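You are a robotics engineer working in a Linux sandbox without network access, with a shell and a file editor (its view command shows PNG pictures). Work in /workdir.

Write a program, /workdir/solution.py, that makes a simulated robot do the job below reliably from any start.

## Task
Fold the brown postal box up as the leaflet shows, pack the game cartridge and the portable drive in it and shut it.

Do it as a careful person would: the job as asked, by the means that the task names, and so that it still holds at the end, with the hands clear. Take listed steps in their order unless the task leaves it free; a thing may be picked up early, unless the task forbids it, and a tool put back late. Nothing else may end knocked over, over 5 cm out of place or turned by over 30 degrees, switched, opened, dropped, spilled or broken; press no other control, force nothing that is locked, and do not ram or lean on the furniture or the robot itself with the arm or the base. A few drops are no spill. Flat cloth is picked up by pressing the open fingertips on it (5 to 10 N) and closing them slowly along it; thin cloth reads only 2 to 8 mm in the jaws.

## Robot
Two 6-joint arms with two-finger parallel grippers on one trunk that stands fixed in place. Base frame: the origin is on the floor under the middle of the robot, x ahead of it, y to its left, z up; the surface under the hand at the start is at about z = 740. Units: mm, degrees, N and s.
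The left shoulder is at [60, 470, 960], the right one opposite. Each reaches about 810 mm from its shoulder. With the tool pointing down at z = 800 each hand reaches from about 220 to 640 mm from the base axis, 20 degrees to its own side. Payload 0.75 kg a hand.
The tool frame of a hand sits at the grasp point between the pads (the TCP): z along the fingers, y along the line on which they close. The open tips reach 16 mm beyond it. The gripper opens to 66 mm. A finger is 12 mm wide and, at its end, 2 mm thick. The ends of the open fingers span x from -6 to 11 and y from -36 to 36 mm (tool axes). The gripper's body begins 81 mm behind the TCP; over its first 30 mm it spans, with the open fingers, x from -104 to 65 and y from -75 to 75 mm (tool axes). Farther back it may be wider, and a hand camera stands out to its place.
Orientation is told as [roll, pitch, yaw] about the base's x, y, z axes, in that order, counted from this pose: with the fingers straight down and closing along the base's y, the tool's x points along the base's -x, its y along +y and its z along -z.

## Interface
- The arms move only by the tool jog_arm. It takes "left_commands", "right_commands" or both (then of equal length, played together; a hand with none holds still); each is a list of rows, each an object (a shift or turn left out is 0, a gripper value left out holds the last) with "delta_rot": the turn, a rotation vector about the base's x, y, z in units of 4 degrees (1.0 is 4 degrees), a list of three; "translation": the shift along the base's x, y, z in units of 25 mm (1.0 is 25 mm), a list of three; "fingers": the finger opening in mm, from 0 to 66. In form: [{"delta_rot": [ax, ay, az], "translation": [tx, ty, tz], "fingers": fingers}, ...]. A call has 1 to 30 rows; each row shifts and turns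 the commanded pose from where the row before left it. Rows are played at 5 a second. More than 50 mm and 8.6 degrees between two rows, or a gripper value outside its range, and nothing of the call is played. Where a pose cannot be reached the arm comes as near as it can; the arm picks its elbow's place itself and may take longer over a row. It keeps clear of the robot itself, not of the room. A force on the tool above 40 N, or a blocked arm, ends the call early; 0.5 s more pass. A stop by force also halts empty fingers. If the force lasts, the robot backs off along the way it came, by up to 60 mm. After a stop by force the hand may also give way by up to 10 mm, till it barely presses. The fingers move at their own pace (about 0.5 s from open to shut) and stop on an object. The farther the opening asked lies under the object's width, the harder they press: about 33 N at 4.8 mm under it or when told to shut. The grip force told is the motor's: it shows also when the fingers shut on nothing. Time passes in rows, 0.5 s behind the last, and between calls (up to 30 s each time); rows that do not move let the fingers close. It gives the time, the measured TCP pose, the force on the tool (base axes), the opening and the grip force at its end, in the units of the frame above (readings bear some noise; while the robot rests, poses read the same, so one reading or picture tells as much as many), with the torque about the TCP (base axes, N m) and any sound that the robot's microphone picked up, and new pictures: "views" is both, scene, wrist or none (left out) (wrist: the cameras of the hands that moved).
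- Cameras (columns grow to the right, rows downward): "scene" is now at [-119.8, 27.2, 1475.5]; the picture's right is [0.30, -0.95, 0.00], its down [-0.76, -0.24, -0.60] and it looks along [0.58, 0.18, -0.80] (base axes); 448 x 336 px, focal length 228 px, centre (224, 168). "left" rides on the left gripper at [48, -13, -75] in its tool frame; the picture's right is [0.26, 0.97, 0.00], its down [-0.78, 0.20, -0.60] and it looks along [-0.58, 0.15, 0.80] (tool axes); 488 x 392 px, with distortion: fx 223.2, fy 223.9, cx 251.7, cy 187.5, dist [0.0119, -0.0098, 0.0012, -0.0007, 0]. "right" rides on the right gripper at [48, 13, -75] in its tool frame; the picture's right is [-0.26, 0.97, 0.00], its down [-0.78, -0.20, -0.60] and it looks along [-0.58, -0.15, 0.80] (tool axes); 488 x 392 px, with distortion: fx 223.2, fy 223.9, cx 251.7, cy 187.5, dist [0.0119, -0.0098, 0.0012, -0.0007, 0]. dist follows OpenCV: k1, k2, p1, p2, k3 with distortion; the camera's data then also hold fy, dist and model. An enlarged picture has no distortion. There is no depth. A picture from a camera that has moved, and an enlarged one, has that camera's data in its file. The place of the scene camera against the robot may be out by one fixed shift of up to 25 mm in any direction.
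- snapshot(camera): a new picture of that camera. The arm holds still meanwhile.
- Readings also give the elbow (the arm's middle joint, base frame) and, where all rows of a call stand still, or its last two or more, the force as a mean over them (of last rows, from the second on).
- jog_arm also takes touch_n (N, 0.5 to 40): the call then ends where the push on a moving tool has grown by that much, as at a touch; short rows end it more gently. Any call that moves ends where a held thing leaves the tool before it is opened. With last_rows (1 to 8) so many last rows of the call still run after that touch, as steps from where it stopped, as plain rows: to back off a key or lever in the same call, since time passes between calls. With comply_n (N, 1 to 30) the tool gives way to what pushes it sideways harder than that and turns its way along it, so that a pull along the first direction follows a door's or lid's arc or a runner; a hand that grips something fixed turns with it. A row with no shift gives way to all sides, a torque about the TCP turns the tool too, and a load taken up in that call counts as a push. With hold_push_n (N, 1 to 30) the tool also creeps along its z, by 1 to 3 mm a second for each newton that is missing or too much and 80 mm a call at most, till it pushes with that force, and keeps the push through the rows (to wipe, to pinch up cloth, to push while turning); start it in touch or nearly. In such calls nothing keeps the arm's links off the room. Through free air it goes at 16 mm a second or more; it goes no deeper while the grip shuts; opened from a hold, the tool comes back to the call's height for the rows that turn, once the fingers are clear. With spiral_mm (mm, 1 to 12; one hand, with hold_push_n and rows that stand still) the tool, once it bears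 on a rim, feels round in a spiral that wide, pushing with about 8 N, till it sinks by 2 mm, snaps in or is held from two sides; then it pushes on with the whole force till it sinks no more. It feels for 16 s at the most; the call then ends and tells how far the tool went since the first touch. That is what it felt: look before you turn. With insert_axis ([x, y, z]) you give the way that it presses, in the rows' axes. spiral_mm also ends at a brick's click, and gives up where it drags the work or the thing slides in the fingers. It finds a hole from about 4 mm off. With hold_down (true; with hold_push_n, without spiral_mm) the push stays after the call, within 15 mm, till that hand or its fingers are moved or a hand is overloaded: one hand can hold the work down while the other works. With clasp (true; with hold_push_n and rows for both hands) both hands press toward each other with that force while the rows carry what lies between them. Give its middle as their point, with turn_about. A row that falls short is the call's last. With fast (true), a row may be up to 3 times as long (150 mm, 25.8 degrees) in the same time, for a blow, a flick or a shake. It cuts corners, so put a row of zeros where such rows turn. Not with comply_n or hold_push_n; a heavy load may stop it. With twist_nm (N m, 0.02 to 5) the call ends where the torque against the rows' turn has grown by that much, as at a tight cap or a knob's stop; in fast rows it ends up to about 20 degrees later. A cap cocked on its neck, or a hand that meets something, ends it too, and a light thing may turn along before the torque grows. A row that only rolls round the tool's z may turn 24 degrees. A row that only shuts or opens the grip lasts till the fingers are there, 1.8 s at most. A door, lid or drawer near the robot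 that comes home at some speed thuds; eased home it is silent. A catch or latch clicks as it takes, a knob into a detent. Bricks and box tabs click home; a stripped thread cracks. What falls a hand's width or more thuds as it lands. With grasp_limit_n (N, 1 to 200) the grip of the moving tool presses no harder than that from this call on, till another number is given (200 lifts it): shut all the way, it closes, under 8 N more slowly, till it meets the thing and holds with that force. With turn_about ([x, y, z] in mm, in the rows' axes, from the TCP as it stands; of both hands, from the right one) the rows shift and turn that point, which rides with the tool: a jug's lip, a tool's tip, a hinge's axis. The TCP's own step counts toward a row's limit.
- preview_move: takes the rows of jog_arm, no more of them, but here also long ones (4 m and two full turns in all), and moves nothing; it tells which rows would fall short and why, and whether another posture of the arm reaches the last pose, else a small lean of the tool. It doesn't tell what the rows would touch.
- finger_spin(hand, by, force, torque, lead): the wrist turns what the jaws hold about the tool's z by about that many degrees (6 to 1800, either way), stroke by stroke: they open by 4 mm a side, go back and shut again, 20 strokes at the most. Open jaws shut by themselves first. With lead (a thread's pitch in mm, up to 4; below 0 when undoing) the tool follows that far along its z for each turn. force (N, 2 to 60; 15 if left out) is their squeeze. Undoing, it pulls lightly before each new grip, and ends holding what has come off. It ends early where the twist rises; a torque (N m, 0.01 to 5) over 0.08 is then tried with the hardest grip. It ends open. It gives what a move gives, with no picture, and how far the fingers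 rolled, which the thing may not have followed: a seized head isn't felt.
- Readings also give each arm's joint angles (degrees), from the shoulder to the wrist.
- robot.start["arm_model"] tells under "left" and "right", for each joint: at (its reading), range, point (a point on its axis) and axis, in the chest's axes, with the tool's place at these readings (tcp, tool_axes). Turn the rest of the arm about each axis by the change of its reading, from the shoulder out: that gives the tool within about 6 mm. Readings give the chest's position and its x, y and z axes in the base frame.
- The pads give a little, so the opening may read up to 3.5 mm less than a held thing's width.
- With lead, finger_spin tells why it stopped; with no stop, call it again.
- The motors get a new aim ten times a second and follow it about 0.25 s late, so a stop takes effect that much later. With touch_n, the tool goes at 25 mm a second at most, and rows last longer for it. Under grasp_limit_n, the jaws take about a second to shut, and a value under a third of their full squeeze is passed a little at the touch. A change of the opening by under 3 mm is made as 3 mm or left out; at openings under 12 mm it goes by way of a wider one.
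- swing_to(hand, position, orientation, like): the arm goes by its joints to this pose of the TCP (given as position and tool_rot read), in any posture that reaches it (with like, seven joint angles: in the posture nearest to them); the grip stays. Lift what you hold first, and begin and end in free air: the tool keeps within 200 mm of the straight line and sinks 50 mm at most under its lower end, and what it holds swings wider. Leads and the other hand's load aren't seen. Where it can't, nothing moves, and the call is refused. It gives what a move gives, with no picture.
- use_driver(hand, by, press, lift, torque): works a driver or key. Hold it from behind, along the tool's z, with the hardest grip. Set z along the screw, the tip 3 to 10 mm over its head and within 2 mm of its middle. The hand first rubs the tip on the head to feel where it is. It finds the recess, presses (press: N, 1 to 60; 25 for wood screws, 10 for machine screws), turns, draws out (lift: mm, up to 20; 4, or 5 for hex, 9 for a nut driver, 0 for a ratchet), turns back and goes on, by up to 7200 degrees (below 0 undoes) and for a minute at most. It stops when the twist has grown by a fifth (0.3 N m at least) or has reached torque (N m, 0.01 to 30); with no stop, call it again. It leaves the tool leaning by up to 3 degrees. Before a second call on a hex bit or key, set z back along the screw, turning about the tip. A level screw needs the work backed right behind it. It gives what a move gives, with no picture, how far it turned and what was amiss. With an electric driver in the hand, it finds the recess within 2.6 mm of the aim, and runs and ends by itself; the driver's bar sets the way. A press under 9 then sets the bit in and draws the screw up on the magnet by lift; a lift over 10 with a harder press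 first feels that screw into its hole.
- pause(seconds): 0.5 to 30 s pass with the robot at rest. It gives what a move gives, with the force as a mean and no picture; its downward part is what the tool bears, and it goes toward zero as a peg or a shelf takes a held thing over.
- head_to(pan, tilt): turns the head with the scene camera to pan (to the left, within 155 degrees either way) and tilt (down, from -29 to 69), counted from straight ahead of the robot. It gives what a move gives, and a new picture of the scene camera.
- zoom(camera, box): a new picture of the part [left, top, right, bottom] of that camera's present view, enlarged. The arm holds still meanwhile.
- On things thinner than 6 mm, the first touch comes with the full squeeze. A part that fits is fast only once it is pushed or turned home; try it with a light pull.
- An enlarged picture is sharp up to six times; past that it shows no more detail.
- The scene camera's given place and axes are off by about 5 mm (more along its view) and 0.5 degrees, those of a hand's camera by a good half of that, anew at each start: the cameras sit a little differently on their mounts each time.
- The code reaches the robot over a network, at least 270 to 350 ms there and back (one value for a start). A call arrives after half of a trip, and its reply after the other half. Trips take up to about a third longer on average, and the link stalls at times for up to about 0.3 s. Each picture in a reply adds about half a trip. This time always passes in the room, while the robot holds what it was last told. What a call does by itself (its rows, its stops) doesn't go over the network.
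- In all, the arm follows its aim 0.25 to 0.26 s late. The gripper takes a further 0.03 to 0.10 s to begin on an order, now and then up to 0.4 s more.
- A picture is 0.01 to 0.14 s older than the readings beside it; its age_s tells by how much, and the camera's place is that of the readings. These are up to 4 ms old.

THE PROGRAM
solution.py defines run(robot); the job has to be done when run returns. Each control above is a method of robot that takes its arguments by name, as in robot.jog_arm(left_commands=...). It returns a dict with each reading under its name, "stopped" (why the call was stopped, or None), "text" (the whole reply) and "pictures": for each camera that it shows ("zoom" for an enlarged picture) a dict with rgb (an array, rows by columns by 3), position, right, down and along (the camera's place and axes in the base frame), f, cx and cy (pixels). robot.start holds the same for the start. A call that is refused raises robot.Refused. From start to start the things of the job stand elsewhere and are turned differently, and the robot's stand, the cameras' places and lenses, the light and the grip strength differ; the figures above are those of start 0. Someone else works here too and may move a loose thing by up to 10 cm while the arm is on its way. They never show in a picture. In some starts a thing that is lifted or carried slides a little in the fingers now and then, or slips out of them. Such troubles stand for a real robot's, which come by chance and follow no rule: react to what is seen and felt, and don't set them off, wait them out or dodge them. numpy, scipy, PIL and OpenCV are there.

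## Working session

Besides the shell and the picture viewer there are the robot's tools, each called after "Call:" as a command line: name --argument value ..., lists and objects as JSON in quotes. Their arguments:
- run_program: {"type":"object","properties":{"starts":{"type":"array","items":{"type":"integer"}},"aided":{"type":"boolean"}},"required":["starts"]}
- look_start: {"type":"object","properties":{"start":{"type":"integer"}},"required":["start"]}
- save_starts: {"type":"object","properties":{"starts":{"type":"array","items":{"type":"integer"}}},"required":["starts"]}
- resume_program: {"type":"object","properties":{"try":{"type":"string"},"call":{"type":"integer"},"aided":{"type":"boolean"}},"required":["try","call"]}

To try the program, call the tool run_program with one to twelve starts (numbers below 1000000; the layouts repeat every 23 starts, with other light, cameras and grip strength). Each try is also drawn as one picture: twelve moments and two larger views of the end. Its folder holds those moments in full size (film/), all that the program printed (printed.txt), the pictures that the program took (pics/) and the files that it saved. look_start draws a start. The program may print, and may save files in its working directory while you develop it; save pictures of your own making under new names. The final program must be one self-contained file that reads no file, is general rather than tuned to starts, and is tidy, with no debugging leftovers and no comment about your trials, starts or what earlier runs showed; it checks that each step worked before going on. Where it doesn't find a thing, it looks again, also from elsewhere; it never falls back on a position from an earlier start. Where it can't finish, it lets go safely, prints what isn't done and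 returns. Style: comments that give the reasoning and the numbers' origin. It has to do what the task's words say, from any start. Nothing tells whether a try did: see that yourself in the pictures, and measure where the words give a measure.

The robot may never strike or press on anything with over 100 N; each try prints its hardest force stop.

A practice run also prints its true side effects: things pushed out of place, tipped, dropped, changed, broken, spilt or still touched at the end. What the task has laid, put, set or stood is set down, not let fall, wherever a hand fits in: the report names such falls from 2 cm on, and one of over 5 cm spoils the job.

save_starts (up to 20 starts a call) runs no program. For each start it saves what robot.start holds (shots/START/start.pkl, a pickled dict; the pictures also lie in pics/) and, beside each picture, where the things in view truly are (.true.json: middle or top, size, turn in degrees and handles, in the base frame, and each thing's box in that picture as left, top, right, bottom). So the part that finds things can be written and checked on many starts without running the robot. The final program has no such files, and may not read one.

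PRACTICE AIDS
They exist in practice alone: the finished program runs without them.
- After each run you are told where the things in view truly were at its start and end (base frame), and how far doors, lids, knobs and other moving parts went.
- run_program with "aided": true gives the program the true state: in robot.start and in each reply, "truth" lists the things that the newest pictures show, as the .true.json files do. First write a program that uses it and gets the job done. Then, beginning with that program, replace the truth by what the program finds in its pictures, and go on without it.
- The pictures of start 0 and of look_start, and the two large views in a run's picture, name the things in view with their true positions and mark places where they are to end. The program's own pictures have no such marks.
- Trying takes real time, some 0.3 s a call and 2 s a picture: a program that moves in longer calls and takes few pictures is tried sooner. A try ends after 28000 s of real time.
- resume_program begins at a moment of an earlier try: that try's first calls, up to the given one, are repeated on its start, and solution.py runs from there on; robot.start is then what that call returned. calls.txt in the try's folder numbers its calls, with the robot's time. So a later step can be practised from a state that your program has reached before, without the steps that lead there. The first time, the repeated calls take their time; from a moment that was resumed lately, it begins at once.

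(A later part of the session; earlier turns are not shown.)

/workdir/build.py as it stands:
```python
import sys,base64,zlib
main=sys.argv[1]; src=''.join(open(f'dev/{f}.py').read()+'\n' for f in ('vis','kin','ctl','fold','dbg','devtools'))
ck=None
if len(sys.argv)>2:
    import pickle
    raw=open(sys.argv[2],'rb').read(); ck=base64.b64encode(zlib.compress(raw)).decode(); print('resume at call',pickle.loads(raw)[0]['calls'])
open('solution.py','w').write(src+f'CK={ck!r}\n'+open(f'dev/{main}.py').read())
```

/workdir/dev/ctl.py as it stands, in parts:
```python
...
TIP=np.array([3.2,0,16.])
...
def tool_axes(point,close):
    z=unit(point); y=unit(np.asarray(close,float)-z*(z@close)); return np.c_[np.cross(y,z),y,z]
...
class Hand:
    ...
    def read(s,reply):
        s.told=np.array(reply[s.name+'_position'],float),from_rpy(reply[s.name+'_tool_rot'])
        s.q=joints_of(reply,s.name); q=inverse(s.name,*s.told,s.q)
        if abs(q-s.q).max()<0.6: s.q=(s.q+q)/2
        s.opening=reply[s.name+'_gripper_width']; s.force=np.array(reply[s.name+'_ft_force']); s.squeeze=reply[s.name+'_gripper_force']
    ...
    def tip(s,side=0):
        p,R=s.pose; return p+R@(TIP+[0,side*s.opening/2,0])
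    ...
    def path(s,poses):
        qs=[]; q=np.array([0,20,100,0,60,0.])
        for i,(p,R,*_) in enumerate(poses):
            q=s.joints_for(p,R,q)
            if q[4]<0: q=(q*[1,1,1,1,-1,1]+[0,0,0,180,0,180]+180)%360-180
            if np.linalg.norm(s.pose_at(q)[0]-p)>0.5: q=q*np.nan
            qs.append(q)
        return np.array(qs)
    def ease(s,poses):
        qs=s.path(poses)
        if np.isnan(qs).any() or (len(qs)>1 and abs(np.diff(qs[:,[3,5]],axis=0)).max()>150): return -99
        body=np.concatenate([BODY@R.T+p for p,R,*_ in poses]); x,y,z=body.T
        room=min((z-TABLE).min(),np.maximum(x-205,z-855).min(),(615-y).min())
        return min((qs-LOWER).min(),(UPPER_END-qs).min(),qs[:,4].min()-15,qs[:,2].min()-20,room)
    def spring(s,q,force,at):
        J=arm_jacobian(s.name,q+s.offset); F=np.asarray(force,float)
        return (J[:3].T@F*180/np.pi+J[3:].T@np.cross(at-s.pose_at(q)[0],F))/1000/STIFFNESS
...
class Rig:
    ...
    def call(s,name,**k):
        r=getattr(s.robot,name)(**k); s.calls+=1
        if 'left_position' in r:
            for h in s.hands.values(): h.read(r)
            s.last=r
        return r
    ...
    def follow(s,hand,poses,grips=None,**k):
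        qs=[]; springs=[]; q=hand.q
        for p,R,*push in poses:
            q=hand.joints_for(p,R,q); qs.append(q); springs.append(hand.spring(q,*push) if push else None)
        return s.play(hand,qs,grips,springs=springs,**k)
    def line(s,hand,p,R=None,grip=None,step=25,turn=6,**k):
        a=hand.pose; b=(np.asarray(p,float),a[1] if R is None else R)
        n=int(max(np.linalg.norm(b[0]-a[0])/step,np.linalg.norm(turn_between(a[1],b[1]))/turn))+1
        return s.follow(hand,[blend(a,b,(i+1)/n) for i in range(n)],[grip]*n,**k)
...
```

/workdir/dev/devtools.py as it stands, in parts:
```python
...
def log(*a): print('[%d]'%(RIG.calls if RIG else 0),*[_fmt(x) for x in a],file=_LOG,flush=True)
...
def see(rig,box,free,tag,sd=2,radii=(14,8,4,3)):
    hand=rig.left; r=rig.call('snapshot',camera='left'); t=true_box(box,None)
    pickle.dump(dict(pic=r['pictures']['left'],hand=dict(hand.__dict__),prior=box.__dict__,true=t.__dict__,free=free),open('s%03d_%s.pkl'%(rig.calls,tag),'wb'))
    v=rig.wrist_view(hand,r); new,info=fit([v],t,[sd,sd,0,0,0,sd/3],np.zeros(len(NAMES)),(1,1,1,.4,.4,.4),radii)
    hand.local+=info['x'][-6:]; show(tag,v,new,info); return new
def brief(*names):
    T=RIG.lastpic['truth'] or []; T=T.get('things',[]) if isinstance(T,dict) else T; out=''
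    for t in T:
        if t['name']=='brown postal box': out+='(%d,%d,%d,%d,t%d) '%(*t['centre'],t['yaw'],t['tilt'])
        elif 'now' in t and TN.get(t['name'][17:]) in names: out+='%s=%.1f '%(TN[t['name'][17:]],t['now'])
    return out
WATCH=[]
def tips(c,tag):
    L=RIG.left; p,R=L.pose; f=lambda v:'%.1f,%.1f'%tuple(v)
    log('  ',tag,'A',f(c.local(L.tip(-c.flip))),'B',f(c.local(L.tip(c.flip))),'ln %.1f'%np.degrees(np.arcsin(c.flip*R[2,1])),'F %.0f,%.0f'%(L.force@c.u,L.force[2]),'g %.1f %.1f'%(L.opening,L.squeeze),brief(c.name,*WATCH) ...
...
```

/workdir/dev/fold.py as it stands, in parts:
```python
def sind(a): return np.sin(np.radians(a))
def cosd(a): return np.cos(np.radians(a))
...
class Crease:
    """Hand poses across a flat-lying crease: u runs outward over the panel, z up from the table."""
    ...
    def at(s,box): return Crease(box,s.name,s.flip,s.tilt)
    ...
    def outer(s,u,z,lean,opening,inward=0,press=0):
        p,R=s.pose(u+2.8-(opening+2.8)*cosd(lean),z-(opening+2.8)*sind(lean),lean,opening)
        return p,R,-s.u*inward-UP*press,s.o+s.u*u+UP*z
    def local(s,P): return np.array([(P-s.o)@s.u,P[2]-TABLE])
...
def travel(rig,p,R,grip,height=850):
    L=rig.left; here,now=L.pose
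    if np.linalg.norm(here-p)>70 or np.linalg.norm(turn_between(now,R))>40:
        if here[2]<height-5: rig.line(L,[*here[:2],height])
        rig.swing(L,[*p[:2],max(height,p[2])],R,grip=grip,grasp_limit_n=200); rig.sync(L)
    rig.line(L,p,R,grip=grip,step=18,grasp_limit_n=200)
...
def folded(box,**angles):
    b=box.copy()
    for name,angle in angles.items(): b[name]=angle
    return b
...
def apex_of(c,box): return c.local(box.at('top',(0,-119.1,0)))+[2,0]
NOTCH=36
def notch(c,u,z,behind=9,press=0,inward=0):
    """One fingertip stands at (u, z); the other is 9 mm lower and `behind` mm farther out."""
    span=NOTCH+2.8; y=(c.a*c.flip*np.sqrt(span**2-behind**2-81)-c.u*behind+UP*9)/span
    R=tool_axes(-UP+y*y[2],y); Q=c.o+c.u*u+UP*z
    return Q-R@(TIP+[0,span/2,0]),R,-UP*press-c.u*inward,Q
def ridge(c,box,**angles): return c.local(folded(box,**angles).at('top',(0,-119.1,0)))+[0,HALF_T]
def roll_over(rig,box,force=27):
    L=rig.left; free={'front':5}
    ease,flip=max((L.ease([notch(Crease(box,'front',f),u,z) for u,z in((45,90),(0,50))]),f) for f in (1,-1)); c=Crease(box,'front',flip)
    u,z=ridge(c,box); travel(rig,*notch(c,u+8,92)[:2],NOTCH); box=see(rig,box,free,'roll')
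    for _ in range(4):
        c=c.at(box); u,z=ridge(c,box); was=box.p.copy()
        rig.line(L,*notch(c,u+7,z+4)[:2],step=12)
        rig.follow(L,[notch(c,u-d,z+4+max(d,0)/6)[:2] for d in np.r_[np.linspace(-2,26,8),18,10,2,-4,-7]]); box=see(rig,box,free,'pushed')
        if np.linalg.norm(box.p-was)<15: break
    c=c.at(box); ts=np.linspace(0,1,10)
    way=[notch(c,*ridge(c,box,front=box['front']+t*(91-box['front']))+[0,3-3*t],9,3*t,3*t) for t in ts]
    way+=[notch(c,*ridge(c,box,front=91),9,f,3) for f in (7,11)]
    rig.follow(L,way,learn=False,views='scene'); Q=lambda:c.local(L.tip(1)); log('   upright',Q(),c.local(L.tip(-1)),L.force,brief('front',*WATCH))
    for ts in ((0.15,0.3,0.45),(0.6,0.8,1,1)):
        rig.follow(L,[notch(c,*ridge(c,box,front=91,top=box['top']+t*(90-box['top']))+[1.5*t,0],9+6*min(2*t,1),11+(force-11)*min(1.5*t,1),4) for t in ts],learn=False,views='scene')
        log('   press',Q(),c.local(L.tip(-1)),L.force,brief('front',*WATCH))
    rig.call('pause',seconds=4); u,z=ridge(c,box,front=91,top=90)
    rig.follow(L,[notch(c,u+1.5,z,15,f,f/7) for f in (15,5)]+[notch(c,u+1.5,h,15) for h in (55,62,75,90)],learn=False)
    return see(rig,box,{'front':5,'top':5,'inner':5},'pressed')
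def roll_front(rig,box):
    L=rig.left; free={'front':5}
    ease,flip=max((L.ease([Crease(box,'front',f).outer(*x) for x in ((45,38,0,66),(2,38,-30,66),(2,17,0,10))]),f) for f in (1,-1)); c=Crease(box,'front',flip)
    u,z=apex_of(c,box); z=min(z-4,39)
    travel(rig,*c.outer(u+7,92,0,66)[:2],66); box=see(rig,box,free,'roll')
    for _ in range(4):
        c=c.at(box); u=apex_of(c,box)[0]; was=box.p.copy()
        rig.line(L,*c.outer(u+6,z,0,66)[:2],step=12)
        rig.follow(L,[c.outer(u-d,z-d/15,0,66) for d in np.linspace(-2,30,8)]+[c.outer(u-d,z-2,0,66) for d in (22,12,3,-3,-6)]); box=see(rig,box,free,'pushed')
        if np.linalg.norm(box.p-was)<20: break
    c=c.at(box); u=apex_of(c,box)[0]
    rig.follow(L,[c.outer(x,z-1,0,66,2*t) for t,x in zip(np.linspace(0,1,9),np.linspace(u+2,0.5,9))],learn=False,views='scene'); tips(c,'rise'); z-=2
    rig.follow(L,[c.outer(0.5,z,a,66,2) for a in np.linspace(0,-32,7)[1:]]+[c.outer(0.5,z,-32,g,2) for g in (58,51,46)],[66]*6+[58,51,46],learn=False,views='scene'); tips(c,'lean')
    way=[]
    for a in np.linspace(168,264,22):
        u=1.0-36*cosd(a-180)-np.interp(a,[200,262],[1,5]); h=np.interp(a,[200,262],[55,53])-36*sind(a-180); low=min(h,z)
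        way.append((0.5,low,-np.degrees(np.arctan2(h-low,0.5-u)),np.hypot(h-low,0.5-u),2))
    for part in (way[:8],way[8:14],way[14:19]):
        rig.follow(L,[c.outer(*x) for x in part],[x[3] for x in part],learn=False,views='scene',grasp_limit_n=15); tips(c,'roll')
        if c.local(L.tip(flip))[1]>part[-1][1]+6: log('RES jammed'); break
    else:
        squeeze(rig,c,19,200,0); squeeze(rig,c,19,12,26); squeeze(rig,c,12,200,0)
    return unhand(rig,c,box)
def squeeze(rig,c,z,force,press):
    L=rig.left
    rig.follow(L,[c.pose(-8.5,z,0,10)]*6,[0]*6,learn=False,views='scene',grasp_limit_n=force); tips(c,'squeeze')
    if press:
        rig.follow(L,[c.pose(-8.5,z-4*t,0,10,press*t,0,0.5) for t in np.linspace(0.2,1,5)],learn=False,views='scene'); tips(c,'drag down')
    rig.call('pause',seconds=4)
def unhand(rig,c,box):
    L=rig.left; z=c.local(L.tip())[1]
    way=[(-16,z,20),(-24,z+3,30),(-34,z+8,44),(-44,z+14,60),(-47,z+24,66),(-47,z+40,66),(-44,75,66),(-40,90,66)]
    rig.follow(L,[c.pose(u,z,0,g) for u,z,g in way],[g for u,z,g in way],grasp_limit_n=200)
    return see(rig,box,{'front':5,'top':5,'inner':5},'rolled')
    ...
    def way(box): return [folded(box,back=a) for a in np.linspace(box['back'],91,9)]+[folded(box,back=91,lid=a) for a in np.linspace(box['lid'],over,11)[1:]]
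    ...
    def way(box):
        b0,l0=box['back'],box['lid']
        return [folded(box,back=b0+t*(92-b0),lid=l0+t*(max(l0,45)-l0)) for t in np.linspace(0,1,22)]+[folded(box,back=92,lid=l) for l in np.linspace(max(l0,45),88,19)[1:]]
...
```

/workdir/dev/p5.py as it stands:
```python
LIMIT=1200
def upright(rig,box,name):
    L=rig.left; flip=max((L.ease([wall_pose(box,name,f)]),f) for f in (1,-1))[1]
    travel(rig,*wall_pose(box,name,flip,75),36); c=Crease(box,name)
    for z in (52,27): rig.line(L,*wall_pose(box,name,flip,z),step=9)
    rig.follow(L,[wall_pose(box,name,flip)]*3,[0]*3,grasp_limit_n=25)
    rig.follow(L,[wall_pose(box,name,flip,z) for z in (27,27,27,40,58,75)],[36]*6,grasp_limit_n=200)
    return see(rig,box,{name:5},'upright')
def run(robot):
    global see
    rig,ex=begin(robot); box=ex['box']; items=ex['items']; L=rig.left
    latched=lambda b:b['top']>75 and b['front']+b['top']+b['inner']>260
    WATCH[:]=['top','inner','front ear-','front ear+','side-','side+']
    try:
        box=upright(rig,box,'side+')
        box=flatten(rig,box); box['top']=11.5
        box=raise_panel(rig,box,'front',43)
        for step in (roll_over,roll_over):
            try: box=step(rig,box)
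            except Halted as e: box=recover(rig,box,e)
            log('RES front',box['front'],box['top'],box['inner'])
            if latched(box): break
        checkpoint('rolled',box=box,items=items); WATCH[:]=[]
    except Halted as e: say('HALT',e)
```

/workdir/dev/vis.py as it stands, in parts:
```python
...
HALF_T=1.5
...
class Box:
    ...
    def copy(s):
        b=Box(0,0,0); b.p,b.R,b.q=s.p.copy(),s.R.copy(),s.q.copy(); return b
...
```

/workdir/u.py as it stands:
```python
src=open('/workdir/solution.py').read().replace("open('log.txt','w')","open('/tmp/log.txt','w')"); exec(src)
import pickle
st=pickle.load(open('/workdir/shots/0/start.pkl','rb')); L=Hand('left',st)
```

Call:
resume_program --try "runs/052_start16" --call 209 --aided true

```text
start 16: the program ran to its end; ended at 594 s after 65 calls; force stops 1, the hardest at 40 N; side effects: none; picture: runs/059_start16/film.png
truly, at the start (base frame, mm): brown postal box middle [317.0, 251.0, 741.0], turned -84.0 degrees; game cartridge middle [335.0, 34.0, 748.0], turned -109.0 degrees; brown postal box inside top [319.0, 251.0, 743.0], turned -84.0 degrees; portable drive middle [608.0, 94.0, 748.0], turned 127.0 degrees; brown postal box left side middle [306.0, 361.0, 741.0], turned to 0.0 degrees (shut 90.0, open 0.0); brown postal box left back ear middle [394.0, 369.0, 741.0], turned to 0.0 degrees (shut 90.0, open 0.0); left lock ring middle [439.0, -820.0, 774.0], turned -90.0 degrees; new stick module middle [439.0, -820.0, 775.0], turned -89.0 degrees; brown postal box left front ear middle [217.0, 352.0, 741.0], turned to -0.0 degrees (shut 90.0, open 0.0); brown postal box left lid wing middle [481.0, 367.0, 741.0], turned to 0.0 degrees (shut 90.0, open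 0.0); gamepad faceplate middle [445.0, -840.0, 776.0], turned -90.0 degrees; modular gamepad shell middle [428.0, -840.0, 761.0], turned -90.0 degrees; right lock ring middle [439.0, -860.0, 774.0], turned -90.0 degrees; right stick module middle [439.0, -860.0, 775.0], turned -91.0 degrees; brown postal box back wall middle [405.0, 259.0, 741.0], turned to -0.0 degrees (shut 90.0, open 0.0); brown postal box front wall middle [229.0, 242.0, 741.0], turned to -0.0 degrees (shut 90.0, open 0.0)
truly, at the end (base frame, mm): brown postal box middle [424.0, 377.0, 742.0], turned 2.0 degrees; game cartridge middle [335.0, 34.0, 748.0], turned -109.0 degrees; brown postal box inside top [424.0, 379.0, 743.0], turned 2.0 degrees; portable drive middle [608.0, 94.0, 748.0], turned 127.0 degrees; brown postal box inner wall middle [427.0, 302.0, 797.0], turned to 88.8 degrees (shut 90.0, open 0.0); brown postal box wall top middle [427.0, 282.0, 783.0], turned to 11.3 degrees (shut 90.0, open 0.0); brown postal box right side middle [513.0, 380.0, 766.0], turned to 84.3 degrees (shut 90.0, open 0.0); brown postal box left side middle [335.0, 374.0, 766.0], turned to 84.8 degrees (shut 90.0, open 0.0); brown postal box right back ear middle [484.0, 441.0, 768.0], turned to 87.5 degrees (shut 90.0, open 0.0); brown postal box left back ear middle [360.0, 436.0, 768.0], turned to 87.7 degrees (shut 90.0, open 0.0); brown postal box back wall middle [421.0, 465.0, 742.0], turned to 0.0 degrees (shut 90.0, open 0.0); brown postal box lid middle [418.0, 548.0, 742.0], turned to -0.1 degrees (shut 90.0, open 0.0); brown postal box right lid wing middle [517.0, 554.0, 742.0], turned to 0.3 degrees (shut 90.0, open 0.0); brown postal box left lid wing middle [318.0, 547.0, 742.0],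 turned to 0.2 degrees (shut 90.0, open 0.0); network lead middle [312.0, -263.0, 743.0]; network plug middle [434.0, -291.0, 746.0], turned -90.0 degrees
truly, parts that move: brown postal box left side turns from 90 (shut) to 0 (open) degrees: 0 at the start, 0 to 85.8 on the way, 84.8 at the end; brown postal box left back ear turns from 90 (shut) to 0 (open) degrees: 0 at the start, 0 to 87.8 on the way, 87.7 at the end; brown postal box left front ear turns from 90 (shut) to 0 (open) degrees: -0 at the start, -0 to 89.5 on the way, 88.5 at the end; brown postal box left lid wing turns from 90 (shut) to 0 (open) degrees: 0 at the start, 0 to 0.2 on the way, 0.2 at the end; brown postal box back wall turns from 90 (shut) to 0 (open) degrees: -0 at the start, -1 to 3.6 on the way, 0 at the end; brown postal box front wall turns from 90 (shut) to 0 (open) degrees: -0 at the start, -0 to 91.6 on the way, 52.6 at the end; brown postal box inner wall turns from 90 (shut) to 0 (open) degrees: 88 at the start, 80.9 to 154.9 on the way, 88.8 at the end; brown postal box right front ear turns from 90 (shut) to 0 (open) degrees: 88.9 at the start, 88.5 to 89.5 on the way, 89.3 at the end
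```

```bash
cd /workdir && cut -c1-230 runs/059_start16/log.txt | tail -22
```

```text
[235]    lean 20 54.5 A -10.7,4.0 B 26.4,38.0 ln 42.4 F 5,18 g 50.4 0.0 
[238] see folded 208 0.55 [402.6 347.8] -4.8 | T (403,348,742,-5,t0) inner=92.6 top=11.8 front=27.9 front ear+=88.5 front ear-=87.7 side+=84.6 side-=85.4 back ear+=87.6 back ear-=87.7 
[238] front over flip -1 tilt 0 ease 20.79
[241]    press A -14.2,2.4 B 51.7,2.7 ln 0.3 F 0,13 g 65.9 0.1 
[243]    lean 40 48.7 A -16.4,3.9 B 15.6,33.2 ln 42.4 F 6,18 g 43.5 0.1 
[246] see folded 142 0.67 [401.7 351.4] -5.4 | T (402,351,742,-5,t0) inner=92.5 top=11.8 front=50.6 side+=84.6 side-=85.3 back ear+=87.5 back ear-=87.7 
[251] see roll 251 0.82 [403.9 350.7] -5.2 | T (402,351,742,-5,t0) inner=92.5 top=11.8 front=50.6 side+=84.6 side-=85.3 back ear+=87.5 back ear-=87.7 
[254] see pushed 172 0.76 [406.  371.6] -2.9 | T (405,371,741,-3,t0) top=11.8 inner=92.5 front=50.6 side+=84.6 side-=85.3 back ear+=87.5 back ear-=87.7 
[257] see pushed 225 0.83 [409.5 377.9] -1.5 | T (408,378,742,-2,t0) top=11.8 inner=92.5 front=50.6 side+=84.6 side-=85.3 back ear+=87.5 back ear-=87.7 
[258]    upright [-5.4 56. ] [ 4.3 48.1] [  4.6 -10.2   4. ] (412,379,741,-1,t0) top=11.8 inner=92.5 front=91.0 side+=84.4 side-=85.1 
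[259]    press [-9.8 55.3] [ 4.5 47.5] [ 2.2 -9.2 24.5] (413,379,741,-1,t0) top=19.6 inner=85.5 front=91.5 side+=84.3 side-=85.0 
[260]    press [-10.1  55.2] [ 5.3 47.3] [-3.9 -7.  37.2] (413,379,741,-1,t0) top=22.2 inner=82.8 front=91.5 side+=84.4 side-=85.1 
[263] see pressed 219 0.03 [407.8 379. ] -2.0 | T (408,379,763,-2,t9) top=11.9 inner=92.1 front=74.1 side+=84.5 side-=85.1 back ear+=87.5 back ear-=87.7 back=3.6 lid=3.2 
[263] RES front 74.10 11.90 92.10
[265] see roll 266 0.81 [411.6 378.4] -1.0 | T (411,378,741,-1,t0) inner=92.1 top=11.8 front=52.7 side+=84.5 side-=85.1 back ear+=87.5 back ear-=87.7 
[268] see pushed 224 0.83 [413.  379.3] 0.1 | T (412,379,742,0,t0) top=11.9 inner=92.2 front=52.8 side+=84.5 side-=85.1 back ear+=87.5 back ear-=87.7 
[269]    upright [-4.7 55.8] [ 4.8 48. ] [ 4.4 -9.6  7.1] (414,380,741,0,t0) top=12.0 inner=93.2 front=91.3 side+=84.2 side-=84.8 
[270]    press [-8.2 55.2] [ 6.1 47.1] [-2.3 -8.3 25.2] (414,380,741,0,t0) top=19.8 inner=84.4 front=91.6 side+=84.1 side-=84.8 
[271] RES halted stopped in row 4 (left hand): the force on the tool passed its limit at 40 N (the readings are from after the stop); the commanded pose is now the measured one
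[274] see halted 376 0.78 [423.6 377.1] 1.9 | T (424,377,742,2,t0) inner=88.8 top=11.3 front=52.6 side+=84.3 side-=84.8 back ear+=87.5 back ear-=87.7 
[274] RES front 52.60 11.30 88.80
[274] CHECKPOINT rolled 274
```

```bash
cd /workdir && python3 - <<'E'
s=open('dev/fold.py').read()
s=s.replace('''    for part in (way[:8],way[8:14],way[14:19]):
        rig.follow(L,[c.outer(*x) for x in part],[x[3] for x in part],learn=False,views='scene',grasp_limit_n=15); tips(c,'roll')
        if c.local(L.tip(flip))[1]>part[-1][1]+6: log('RES jammed'); break
    else:
        squeeze(rig,c,19,200,0); squeeze(rig,c,19,12,26); squeeze(rig,c,12,200,0)
''','''    for part in (way[:14],way[14:17]):
        rig.follow(L,[c.outer(*x) for x in part],[x[3] for x in part],learn=False,views='scene',grasp_limit_n=15); tips(c,'roll')
    for force in (22,200):
        rig.follow(L,[c.outer(0.5,24,0,16,2,4)]*4,[0]*4,learn=False,views='scene',grasp_limit_n=force); tips(c,'lever')
    rig.follow(L,[c.outer(0.5,z,0,12,2,10) for z in (23,22,21,20,20,20)],[0]*6,learn=False,views='scene'); tips(c,'lever')
    if L.opening<13: squeeze(rig,c,19,12,26); squeeze(rig,c,12,200,0)
    else: rig.call('pause',seconds=4)
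''')
s=s.replace('''def notch(c,u,z,behind=9,press=0,inward=0):''','''def notch(c,u,z,behind=9,press=0,inward=0,roll=0):''')
s=s.replace('''    R=tool_axes(-UP+y*y[2],y); Q=''','''    R=tool_axes(c.u*sind(roll)-UP*cosd(roll),y); R=tool_axes(R[:,2]-y*(y@R[:,2]),y); Q=''')
a=s.index("    way=[notch(c,*ridge(c,box,front=box['front']+t"); b=s.index("def roll_front(")
s=s[:a]+'''    way=[notch(c,*ridge(c,box,front=box['front']+t*(91-box['front']))+[0,3-3*t],9,3*t,3*t,-20*t) for t in ts]
    way+=[notch(c,*ridge(c,box,front=91),9,f,3,-20) for f in (7,11)]
    rig.follow(L,way,learn=False,views='scene'); Q=lambda:c.local(L.tip(1)); log('   upright',Q(),c.local(L.tip(-1)),L.force,brief('front',*WATCH))
    for ts in ((0.1,0.2,0.3,0.4),(0.5,0.6,0.7),(0.8,0.9,1,1)):
        rig.follow(L,[notch(c,*ridge(c,box,front=91,top=box['top']+t*(90-box['top']))+[1.5*t,0],9+7*min(2*t,1),11+(force-11)*min(2.5*t,1),4,-20+35*t) for t in ts],learn=False,views='scene')
        log('   press',Q(),c.local(L.tip(-1)),L.force,brief('front',*WATCH))
    rig.call('pause',seconds=4); u,z=ridge(c,box,front=91,top=90)
    rig.follow(L,[notch(c,u+1.5,z,16,f,f/7,15) for f in (15,5)]+[notch(c,*x,16,0,0,15) for x in ((0,58),(10,60),(22,60),(34,60),(40,75),(40,92))],learn=False)
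    return see(rig,box,{'front':5,'top':5,'inner':5},'pressed')
'''+s[b:]
s=s.replace("def roll_over(rig,box,force=27)","def roll_over(rig,box,force=24)")
open('dev/fold.py','w').write(s)
s=open('dev/p5.py').read()
s=s.replace("(roll_over,roll_over)","(roll_front,roll_over,roll_front,roll_over)")
open('dev/p5.py','w').write(s)
E
python3 build.py p5 runs/052_start16/ck_front.pkl && python3 - <<'E'
exec(open('u.py').read())
b=Box(410,345,-6)
for n,a in (('front',52),('top',12),('inner',93)): b[n]=a
for f in (1,-1):
  for roll in (0,-20,15):
    c=Crease(b,'front',f); p,R,F,Q=notch(c,*ridge(c,b),roll=roll); print(c.local(p+R@(TIP+[0,19.4,0])),c.local(p+R@(TIP+[0,-19.4,0])),L.ease([(p,R)]),R[:,2]@c.u,R[:,0]@c.u)
E
```

```text
resume at call 209
[32.7 47.2] [41.7 38.2] 33.43436869733608 -0.05531350933803665 0.9711516606611091
[32.7 47.2] [41.7 38.2] 29.577405911938172 -0.37782631424844226 0.8963494901998643
[32.7 47.2] [41.7 38.2] 33.94993991492706 0.20121225164815446 0.9516873237081594
[32.7 47.2] [41.7 38.2] 18.262910595463723 -0.05531350933803666 -0.9711516606611093
[32.7 47.2] [41.7 38.2] 39.79989942904396 -0.3778263142484422 -0.8963494901998643
[32.7 47.2] [41.7 38.2] 0.9460939675956581 0.20121225164815443 -0.9516873237081594
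```

Call:
resume_program --try "runs/052_start16" --call 209 --aided true

```text
start 16: the program ran to its end; ended at 692 s after 113 calls; force stops 1, the hardest at 40 N; side effects: none; picture: runs/060_start16/film.png
truly, at the start (base frame, mm): brown postal box middle [317.0, 251.0, 741.0], turned -84.0 degrees; game cartridge middle [335.0, 34.0, 748.0], turned -109.0 degrees; brown postal box inside top [319.0, 251.0, 743.0], turned -84.0 degrees; portable drive middle [608.0, 94.0, 748.0], turned 127.0 degrees; brown postal box left side middle [306.0, 361.0, 741.0], turned to 0.0 degrees (shut 90.0, open 0.0); brown postal box left back ear middle [394.0, 369.0, 741.0], turned to 0.0 degrees (shut 90.0, open 0.0); left lock ring middle [439.0, -820.0, 774.0], turned -90.0 degrees; new stick module middle [439.0, -820.0, 775.0], turned -89.0 degrees; brown postal box left front ear middle [217.0, 352.0, 741.0], turned to -0.0 degrees (shut 90.0, open 0.0); brown postal box left lid wing middle [481.0, 367.0, 741.0], turned to 0.0 degrees (shut 90.0, open 0.0); gamepad faceplate middle [445.0, -840.0, 776.0], turned -90.0 degrees; modular gamepad shell middle [428.0, -840.0, 761.0], turned -90.0 degrees; right lock ring middle [439.0, -860.0, 774.0], turned -90.0 degrees; right stick module middle [439.0, -860.0, 775.0], turned -91.0 degrees; brown postal box back wall middle [405.0, 259.0, 741.0], turned to -0.0 degrees (shut 90.0, open 0.0); brown postal box front wall middle [229.0, 242.0, 741.0], turned to -0.0 degrees (shut 90.0, open 0.0)
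truly, at the end (base frame, mm): brown postal box middle [454.0, 375.0, 742.0], turned 2.0 degrees; game cartridge middle [335.0, 34.0, 748.0], turned -109.0 degrees; brown postal box inside top [454.0, 376.0, 743.0], turned 2.0 degrees; portable drive middle [608.0, 94.0, 748.0], turned 127.0 degrees; brown postal box inner wall middle [456.0, 305.0, 791.0], turned to 76.4 degrees (shut 90.0, open 0.0); brown postal box wall top middle [457.0, 281.0, 783.0], turned to 39.3 degrees (shut 90.0, open 0.0); brown postal box right front ear middle [516.0, 314.0, 768.0], turned to 86.8 degrees (shut 90.0, open 0.0); brown postal box front wall middle [457.0, 296.0, 761.0], turned to 52.5 degrees (shut 90.0, open 0.0); brown postal box left front ear middle [397.0, 311.0, 768.0], turned to 86.9 degrees (shut 90.0, open 0.0); brown postal box right side middle [543.0, 377.0, 766.0], turned to 84.9 degrees (shut 90.0, open 0.0); brown postal box right back ear middle [514.0, 438.0, 768.0], turned to 87.6 degrees (shut 90.0, open 0.0); brown postal box left side middle [366.0, 372.0, 766.0], turned to 85.8 degrees (shut 90.0, open 0.0); brown postal box left back ear middle [391.0, 435.0, 767.0], turned to 87.7 degrees (shut 90.0, open 0.0); brown postal box back wall middle [452.0, 463.0, 742.0], turned to -0.2 degrees (shut 90.0, open 0.0); brown postal box lid middle [449.0, 546.0, 742.0], turned to 0.1 degrees (shut 90.0, open 0.0); brown postal box right lid wing middle [549.0, 551.0, 742.0], turned to 0.3 degrees (shut 90.0, open 0.0)
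truly, parts that move: brown postal box left side turns from 90 (shut) to 0 (open) degrees: 0 at the start, 0 to 88.9 on the way, 85.8 at the end; brown postal box left back ear turns from 90 (shut) to 0 (open) degrees: 0 at the start, 0 to 87.8 on the way, 87.7 at the end; brown postal box left front ear turns from 90 (shut) to 0 (open) degrees: -0 at the start, -0 to 89.3 on the way, 86.9 at the end; brown postal box left lid wing turns from 90 (shut) to 0 (open) degrees: 0 at the start, 0 to 0.2 on the way, 0.2 at the end; brown postal box back wall turns from 90 (shut) to 0 (open) degrees: -0 at the start, -1.1 to 1.3 on the way, -0.2 at the end; brown postal box front wall turns from 90 (shut) to 0 (open) degrees: -0 at the start, -0 to 90.8 on the way, 52.5 at the end; brown postal box inner wall turns from 90 (shut) to 0 (open) degrees: 88 at the start, 69.2 to 154.9 on the way, 76.4 at the end; brown postal box right front ear turns from 90 (shut) to 0 (open) degrees: 88.9 at the start, 86.8 to 89.3 on the way, 86.8 at the end
```

```bash
cd /workdir && cut -c1-230 runs/060_start16/log.txt | sed -n '/see roll/,$p'
```

```text
[250] see roll 166 0.57 [408.5 346.8] -5.2 | T (408,346,742,-5,t0) inner=92.9 top=11.4 front=50.0 side+=84.6 side-=85.4 back ear+=87.6 back ear-=87.8 
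[253] see pushed 105 0.99 [410.2 373.1] -5.0 | T (411,372,742,-5,t0) inner=91.6 top=11.4 front=43.4 side+=84.6 side-=85.4 back ear+=87.6 
[256] see pushed 114 0.86 [411.5 376.8] -5.1 | T (413,376,741,-5,t0) inner=91.4 top=11.4 front=50.1 side+=84.6 side-=85.4 back ear+=87.6 back ear-=87.8 
[257]    rise A -64.9,39.8 B 1.0,39.1 ln -0.6 F 6,-3 g 65.9 0.1 (414,376,742,-4,t1) inner=91.4 top=11.4 front=90.5 side+=84.6 side-=85.4 
[258]    lean A -39.4,64.6 B -0.2,40.1 ln -32.1 F -1,3 g 46.2 1.6 (416,376,743,-4,t1) top=11.4 inner=91.4 front=90.7 side-=85.3 side+=84.5 
[259]    roll A -25.9,32.8 B 1.3,32.6 ln -0.4 F 3,9 g 27.3 3.2 (414,376,741,-4,t0) top=14.8 inner=119.5 front=90.5 side-=85.3 side+=84.7 
[260]    roll A -21.4,30.0 B 1.5,29.9 ln -0.4 F 0,15 g 22.9 9.3 (415,376,741,-4,t0) top=21.6 inner=122.2 front=89.9 side-=85.7 side+=85.4 
[261]    lever A -16.7,29.0 B 0.9,28.9 ln -0.3 F 2,2 g 17.6 16.8 (415,376,742,-4,t0) top=28.1 inner=125.8 front=90.5 side-=86.5 side+=86.4 
[262]    lever A -14.5,28.9 B 0.8,28.8 ln -0.2 F 4,3 g 15.3 16.8 (415,376,742,-4,t0) top=33.6 inner=125.3 front=90.5 side-=86.8 side+=86.8 
[263]    lever A -9.3,25.6 B 0.6,25.6 ln -0.2 F 5,17 g 9.9 26.7 (415,376,741,-4,t0) top=49.5 inner=124.5 front=90.6 side-=87.3 side+=87.3 
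[264]    squeeze A -7.4,24.8 B 1.2,24.8 ln 0.1 F -1,10 g 8.6 10.2 (415,376,742,-4,t0) top=58.2 inner=120.8 front=90.6 side-=87.7 side+=87.7 
[265]    drag down A -7.8,10.9 B 1.4,10.9 ln 0.2 F 1,15 g 9.2 11.9 (415,376,742,-4,t0) inner=120.0 front=90.5 top=59.4 side-=87.8 side+=87.8 
[267]    squeeze A -6.6,11.2 B 1.6,11.1 ln -0.0 F 1,-1 g 8.2 27.0 (415,376,744,-5,t0) front=90.5 inner=119.5 top=59.9 side-=87.9 side+=87.9 
[270] see rolled 176 0.80 [418.7 376.1] -4.3 | T (419,375,742,-4,t0) inner=86.9 top=30.2 front=52.7 side-=86.0 side+=86.0 back ear-=87.7 back ear+=87.6 
[270] RES front 52.70 30.20 86.90
[275] see roll 249 0.81 [420.5 374.9] -4.0 | T (419,375,742,-4,t0) top=30.2 inner=86.9 front=52.7 side+=86.0 side-=86.0 back ear+=87.6 back ear-=87.7 
[278] see pushed 231 0.75 [421.8 375.3] -3.9 | T (421,376,742,-4,t0) top=30.1 inner=83.5 front=52.3 side+=84.9 side-=85.6 back ear+=87.6 back ear-=87.7 
[279]    upright [-8.  54.6] [ 0.8 46.5] [ 1.  -0.8 11.2] (428,378,741,-2,t0) top=32.2 inner=81.8 front=90.6 side+=84.9 side-=85.5 
[280]    press [-10.1  52.6] [ 4.  44.8] [ 2.2 -7.  20. ] (428,378,741,-2,t0) top=49.5 inner=81.1 front=90.8 side+=85.2 side-=85.4 
[281]    press [-10.4  51.8] [ 6.8 43.6] [-13.8  -5.7  27.4] (428,378,741,-2,t0) top=54.3 inner=76.6 front=90.8 side+=85.6 side-=85.6 
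[282]    press [-10.7  51.1] [ 7.7 43. ] [-15.   -9.2  32.6] (428,378,741,-2,t0) top=58.2 inner=71.2 front=90.8 side+=86.0 side-=86.0 
[285] see pressed 233 0.83 [427.6 377.4] -1.8 | T (426,378,742,-2,t0) top=35.4 inner=78.5 front=52.5 side+=84.9 side-=85.7 back ear+=87.6 back ear-=87.7 
[285] RES front 52.50 35.40 78.50
[290] see roll 168 0.78 [425.6 378.7] -2.0 | T (426,378,742,-2,t0) inner=78.5 top=35.4 front=52.5 side+=84.9 side-=85.7 back ear+=87.6 back ear-=87.7 
[293] see pushed 121 0.80 [426.1 379. ] -1.9 | T (427,378,742,-2,t0) inner=78.5 top=33.9 front=52.5 side+=84.8 side-=85.7 back ear+=87.6 back ear-=87.7 
[294]    rise A -64.4,38.5 B 1.5,38.1 ln -0.3 F 6,-3 g 65.9 0.3 (428,378,742,-2,t0) inner=78.5 top=33.8 front=90.6 side+=84.8 side-=85.6 
[295]    lean A -39.5,65.1 B -0.4,40.4 ln -32.3 F -3,3 g 46.2 1.5 (431,379,743,-1,t1) top=33.8 inner=78.5 front=90.7 side+=84.8 side-=85.5 
[296]    roll A -25.5,31.5 B 1.6,31.3 ln -0.4 F 3,6 g 27.1 2.5 (430,379,741,-1,t0) top=36.9 inner=100.7 front=90.6 side+=84.9 side-=85.5 
[297]    roll A -20.0,29.2 B 1.0,29.1 ln -0.3 F 1,11 g 21.0 9.1 (430,379,741,-1,t0) top=39.5 inner=109.4 front=90.5 side+=85.6 side-=85.8 
[298]    lever A -9.6,27.6 B 0.9,27.6 ln -0.2 F 4,2 g 10.5 16.0 (430,379,742,-1,t0) top=50.0 inner=123.1 front=90.5 side+=87.5 side-=87.5 
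[299]    lever A -7.4,27.7 B 0.8,27.6 ln -0.3 F 5,2 g 8.2 26.2 (430,379,742,-1,t0) top=57.1 inner=121.8 front=90.6 side+=87.7 side-=87.7 
[300]    lever A -7.6,26.6 B 0.6,26.5 ln -0.3 F 4,22 g 8.2 26.5 (430,379,741,-1,t0) top=59.3 inner=120.1 front=90.5 side+=87.8 side-=87.8 
[301]    squeeze A -7.3,25.1 B 1.1,25.1 ln -0.0 F -1,14 g 8.4 11.5 (430,379,742,-1,t0) top=60.1 inner=119.3 front=90.5 side+=87.9 side-=87.9 
[302]    drag down A -7.8,12.0 B 1.2,12.1 ln 0.3 F 3,16 g 9.0 12.5 (430,379,741,-1,t0) inner=119.1 front=90.5 top=60.4 side-=87.9 side+=87.9 
[304]    squeeze A -6.5,10.2 B 1.7,10.2 ln -0.1 F 2,-0 g 8.2 27.0 (427,378,742,-2,t0) inner=119.3 front=90.5 top=60.2 side-=87.9 side+=87.9 
[307] see rolled 170 0.78 [430.9 379.5] -1.1 | T (431,378,742,-1,t0) inner=85.3 top=32.0 front=53.1 side-=86.3 side+=86.3 back ear-=87.7 back ear+=87.6 
[307] RES front 53.10 32.00 85.30
[312] see roll 252 0.80 [432.1 377.4] -0.9 | T (431,378,742,-1,t0) top=32.0 inner=85.3 front=53.1 side+=86.3 side-=86.3 back ear+=87.6 back ear-=87.7 
[315] see pushed 228 0.76 [437.5 378.5] 0.3 | T (437,380,742,0,t0) top=31.9 inner=82.2 front=52.5 side+=84.9 side-=85.7 back ear+=87.6 back ear-=87.7 
[316]    upright [-11.9  59.1] [-4.2 51.4] [-1.3 -0.4 18.5] (439,379,741,1,t0) top=53.6 inner=77.0 front=88.9 side+=85.4 side-=85.7 
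[317]    press [-14.9  58.4] [-2.4 51.2] [-4.8 -4.  27.5] (439,379,742,1,t0) top=59.2 inner=77.0 front=87.1 side+=85.9 side-=85.9 
[318]    press [-22.2  56.1] [-7.2 48.8] [-15.   -0.2  31.1] (439,379,741,1,t0) top=85.0 inner=76.5 front=90.6 side+=88.9 side-=88.9 
[319] RES halted stopped in row 4 (left hand): the force on the tool passed its limit at 40 N (the readings are from after the stop); the commanded pose is now the measured one
[322] see halted 334 0.75 [453.9 375.4] 1.5 | T (454,375,742,2,t0) inner=76.4 top=39.3 front ear+=86.8 front=52.5 front ear-=86.9 side+=84.9 back ear+=87.6 side-=85.8 back ear-=87.7 
[322] RES front 52.50 39.30 76.40
[322] CHECKPOINT rolled 322
```

```bash
cd /workdir && python3 - <<'E'
s=open('dev/fold.py').read()
a=s.index('NOTCH=36'); b=s.index('def roll_front(')
s=s[:a]+'''NOTCH=40
def notch(c,u,z,du=9,dz=-9,press=0,inward=0,roll=0):
    """One fingertip stands at (u, z), the other at (u + du, z + dz)."""
    span=NOTCH+2.8; y=(c.a*c.flip*np.sqrt(span**2-du**2-dz**2)-c.u*du-UP*dz)/span
    z_=c.u*sind(roll)-UP*cosd(roll); R=tool_axes(z_-y*(y@z_),y); Q=c.o+c.u*u+UP*z
    return Q-R@(TIP+[0,span/2,0]),R,-UP*press-c.u*inward,Q
def ridge(c,box,**angles): return c.local(folded(box,**angles).at('top',(0,-119.1,0)))+[0,HALF_T]
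def roll_over(rig,box):
    L=rig.left; free={'front':5}
    ease,flip=max((L.ease([notch(Crease(box,'front',f),*x) for x in((45,90),(0,50,9,-9,0,0,-10),(0,50,-24,0),(0,50,-6,-11,0,0,16))]),f) for f in (1,-1)); c=Crease(box,'front',flip)
    u,z=ridge(c,box); travel(rig,*notch(c,u+8,92)[:2],NOTCH); box=see(rig,box,free,'roll')
    def note(tag): log('  ',tag,c.local(L.tip(1)),c.local(L.tip(-1)),L.force,L.opening,brief('front',*WATCH))
    for _ in range(4):
        c=c.at(box); u,z=ridge(c,box); was=box.p.copy()
        rig.line(L,*notch(c,u+7,z+4)[:2],step=12)
        rig.follow(L,[notch(c,u-d,z+4+max(d,0)/6)[:2] for d in np.r_[np.linspace(-2,26,8),18,10,2,-4,-7]]); box=see(rig,box,free,'pushed')
        if np.linalg.norm(box.p-was)<15: break
    c=c.at(box); top=box['top']; at=lambda t:ridge(c,box,front=91,top=t)+[1,0]
    way=[notch(c,*ridge(c,box,front=box['front']+t*(91-box['front']))+[t,3-3*t],11,-9,3*t,1.5*t,-10*t) for t in np.linspace(0,1,10)]
    rig.follow(L,way+[notch(c,*at(top),11,-9,f,1.5,-10) for f in (7,11)],learn=False,views='scene'); note('upright')
    way=[(12,-5,-10),(12,0,-10),(11,5,-9),(6,6,-8),(1,6,-7),(-4,6,-6),(-9,6,-4),(-14,4,-2),(-18,2,0),(-22,-2,0)]
    rig.follow(L,[notch(c,*at(top+1.5*i),du,dz,12+0.6*i,1.5,r) for i,(du,dz,r) in enumerate(way)],learn=False,views='scene'); note('swapped')
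    way=[(-22,-6,2,19,50),(-21,-10,4,21,54),(-17,-11,7,23,58),(-13,-11,10,24,62),(-10,-11,13,24,66),(-8,-11,16,24,70),(-6,-11,16,24,72)]
    for part in (way[:4],way[4:]):
        rig.follow(L,[notch(c,*at(t),du,dz,f,1.5,r) for du,dz,r,f,t in part],learn=False,views='scene'); note('in')
    f=24
    for _ in range(4):
        f+=np.clip(34-np.linalg.norm(L.force),0,4); rig.follow(L,[notch(c,*at(85),-6,-11,f,1.5,16)]*6,learn=False,views='scene'); note('home %.0f'%f)
    rig.follow(L,[notch(c,*at(85),du,dz,f,f/12,r) for du,dz,f,r in((-8,-10,16,14),(-12,-7,7,10),(-16,-3,2,6))]+[notch(c,*x,-18,2) for x in ((-4,57),(4,60),(16,61),(28,64),(36,75),(36,92))],learn=False)
    return see(rig,box,{'front':5,'top':5,'inner':5},'pressed')
'''+s[b:]
a=s.index("    for part in (way[:14],way[14:17]):"); b=s.index("    return unhand(rig,c,box)\ndef squeeze")
s=s[:a]+'''    rig.follow(L,[c.outer(*x) for x in way[:17]],[x[3] for x in way[:17]],learn=False,views='scene',grasp_limit_n=15); tips(c,'roll')
    rig.follow(L,[c.outer(0.5,z,0,g,2,f) for z,g,f in ((24,20,4),(24,17,4),(24,14,6),(23,12,8),(22,10,8),(21,10,8),(20,10,8))],[0]*7,learn=False,views='scene',grasp_limit_n=200); tips(c,'lever')
    rig.call('pause',seconds=6); tips(c,'held')
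'''+s[b:]
open('dev/fold.py','w').write(s)
s=open('dev/p5.py').read()
s=s.replace("(roll_front,roll_over,roll_front,roll_over)","(roll_front,roll_over,roll_over)")
open('dev/p5.py','w').write(s)
E
python3 build.py p5 runs/052_start16/ck_front.pkl && python3 - <<'E'
exec(open('u.py').read())
b=Box(410,375,-3)
for n,a in (('front',52),('top',30),('inner',87)): b[n]=a
for f in (1,-1):
  for x in ((0,50,9,-9,0,0,-10),(0,50,-24,0),(0,50,-6,-11,0,0,16)):
    c=Crease(b,'front',f); p,R,F,Q=notch(c,*x); print(c.local(p+R@(TIP+[0,21.4,0])),c.local(p+R@(TIP+[0,-21.4,0])),L.ease([(p,R)]),R[:,2]@c.u,R[:,0]@c.u,L.spring(L.path([(p,R)])[0],-UP*30,Q))
E
```

```text
resume at call 209
[ 0. 50.] [ 9. 41.] 36.632274441196785 -0.21263193464332303 0.9542378239993456 [ 0.   2.5  1.2 -2.6 -3.3 -0.7]
[ 0. 50.] [-24.  50.] 31.54762249695102 0.0 0.8279867497862775 [ 0.   2.5  1.5  2.3 -0.5 -0. ]
[ 0. 50.] [-6. 39.] 39.51530432597366 0.3116986445193248 0.9397827321347572 [ 0.   2.4  1.2 10.1 -3.2  0.8]
[ 0. 50.] [ 9. 41.] 26.82134476749684 -0.21263193464332308 -0.9542378239993459 [ 0.   2.4  1.5 -8.1 -0.3  0.5]
[ 0. 50.] [-24.  50.] 28.245366751323104 0.0 -0.8279867497862777 [ 0.   2.5  1.6  0.2  1.  -0. ]
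[ 0. 50.] [-6. 39.] 7.331580535098595 0.3116986445193248 -0.9397827321347572 [ 0.   2.5  1.8  4.5  1.5 -1.1]
```

Call:
resume_program --try "runs/052_start16" --call 209 --aided true

```text
start 16: the program ran to its end; ended at 648 s after 90 calls; force stops 0; side effects: none; picture: runs/061_start16/film.png
truly, at the start (base frame, mm): brown postal box middle [317.0, 251.0, 741.0], turned -84.0 degrees; game cartridge middle [335.0, 34.0, 748.0], turned -109.0 degrees; brown postal box inside top [319.0, 251.0, 743.0], turned -84.0 degrees; portable drive middle [608.0, 94.0, 748.0], turned 127.0 degrees; brown postal box left side middle [306.0, 361.0, 741.0], turned to 0.0 degrees (shut 90.0, open 0.0); brown postal box left back ear middle [394.0, 369.0, 741.0], turned to 0.0 degrees (shut 90.0, open 0.0); left lock ring middle [439.0, -820.0, 774.0], turned -90.0 degrees; new stick module middle [439.0, -820.0, 775.0], turned -89.0 degrees; brown postal box left front ear middle [217.0, 352.0, 741.0], turned to -0.0 degrees (shut 90.0, open 0.0); brown postal box left lid wing middle [481.0, 367.0, 741.0], turned to 0.0 degrees (shut 90.0, open 0.0); gamepad faceplate middle [445.0, -840.0, 776.0], turned -90.0 degrees; modular gamepad shell middle [428.0, -840.0, 761.0], turned -90.0 degrees; right lock ring middle [439.0, -860.0, 774.0], turned -90.0 degrees; right stick module middle [439.0, -860.0, 775.0], turned -91.0 degrees; brown postal box back wall middle [405.0, 259.0, 741.0], turned to -0.0 degrees (shut 90.0, open 0.0); brown postal box front wall middle [229.0, 242.0, 741.0], turned to -0.0 degrees (shut 90.0, open 0.0)
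truly, at the end (base frame, mm): brown postal box middle [429.0, 362.0, 742.0], turned 0.0 degrees; game cartridge middle [335.0, 34.0, 748.0], turned -109.0 degrees; brown postal box inside top [429.0, 364.0, 743.0], turned 0.0 degrees; portable drive middle [608.0, 94.0, 748.0], turned 127.0 degrees; brown postal box inner wall middle [429.0, 283.0, 791.0], turned to 83.6 degrees (shut 90.0, open 0.0); brown postal box wall top middle [429.0, 262.0, 778.0], turned to 27.5 degrees (shut 90.0, open 0.0); brown postal box right front ear middle [489.0, 300.0, 768.0], turned to 86.9 degrees (shut 90.0, open 0.0); brown postal box front wall middle [429.0, 281.0, 758.0], turned to 43.6 degrees (shut 90.0, open 0.0); brown postal box right side middle [518.0, 363.0, 766.0], turned to 84.8 degrees (shut 90.0, open 0.0); brown postal box left side middle [341.0, 362.0, 766.0], turned to 85.7 degrees (shut 90.0, open 0.0); brown postal box right back ear middle [491.0, 424.0, 768.0], turned to 87.6 degrees (shut 90.0, open 0.0); brown postal box left back ear middle [367.0, 424.0, 767.0], turned to 87.7 degrees (shut 90.0, open 0.0); brown postal box back wall middle [429.0, 451.0, 742.0], turned to -0.0 degrees (shut 90.0, open 0.0); brown postal box lid middle [429.0, 534.0, 742.0], turned to -0.0 degrees (shut 90.0, open 0.0); brown postal box right lid wing middle [528.0, 537.0, 742.0], turned to 0.3 degrees (shut 90.0, open 0.0); brown postal box left lid wing middle [329.0, 536.0, 742.0], turned to 0.2 degrees (shut 90.0, open 0.0)
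truly, parts that move: brown postal box left side turns from 90 (shut) to 0 (open) degrees: 0 at the start, 0 to 87.8 on the way, 85.7 at the end; brown postal box left back ear turns from 90 (shut) to 0 (open) degrees: 0 at the start, 0 to 87.8 on the way, 87.7 at the end; brown postal box left front ear turns from 90 (shut) to 0 (open) degrees: -0 at the start, -0 to 88.6 on the way, 88.5 at the end; brown postal box left lid wing turns from 90 (shut) to 0 (open) degrees: 0 at the start, 0 to 0.2 on the way, 0.2 at the end; brown postal box back wall turns from 90 (shut) to 0 (open) degrees: -0 at the start, -1 to 0.6 on the way, -0 at the end; brown postal box front wall turns from 90 (shut) to 0 (open) degrees: -0 at the start, -0 to 90.8 on the way, 43.6 at the end; brown postal box inner wall turns from 90 (shut) to 0 (open) degrees: 88 at the start, 79.5 to 154.8 on the way, 83.6 at the end; brown postal box right front ear turns from 90 (shut) to 0 (open) degrees: 88.9 at the start, 86.5 to 89.3 on the way, 86.9 at the end
```

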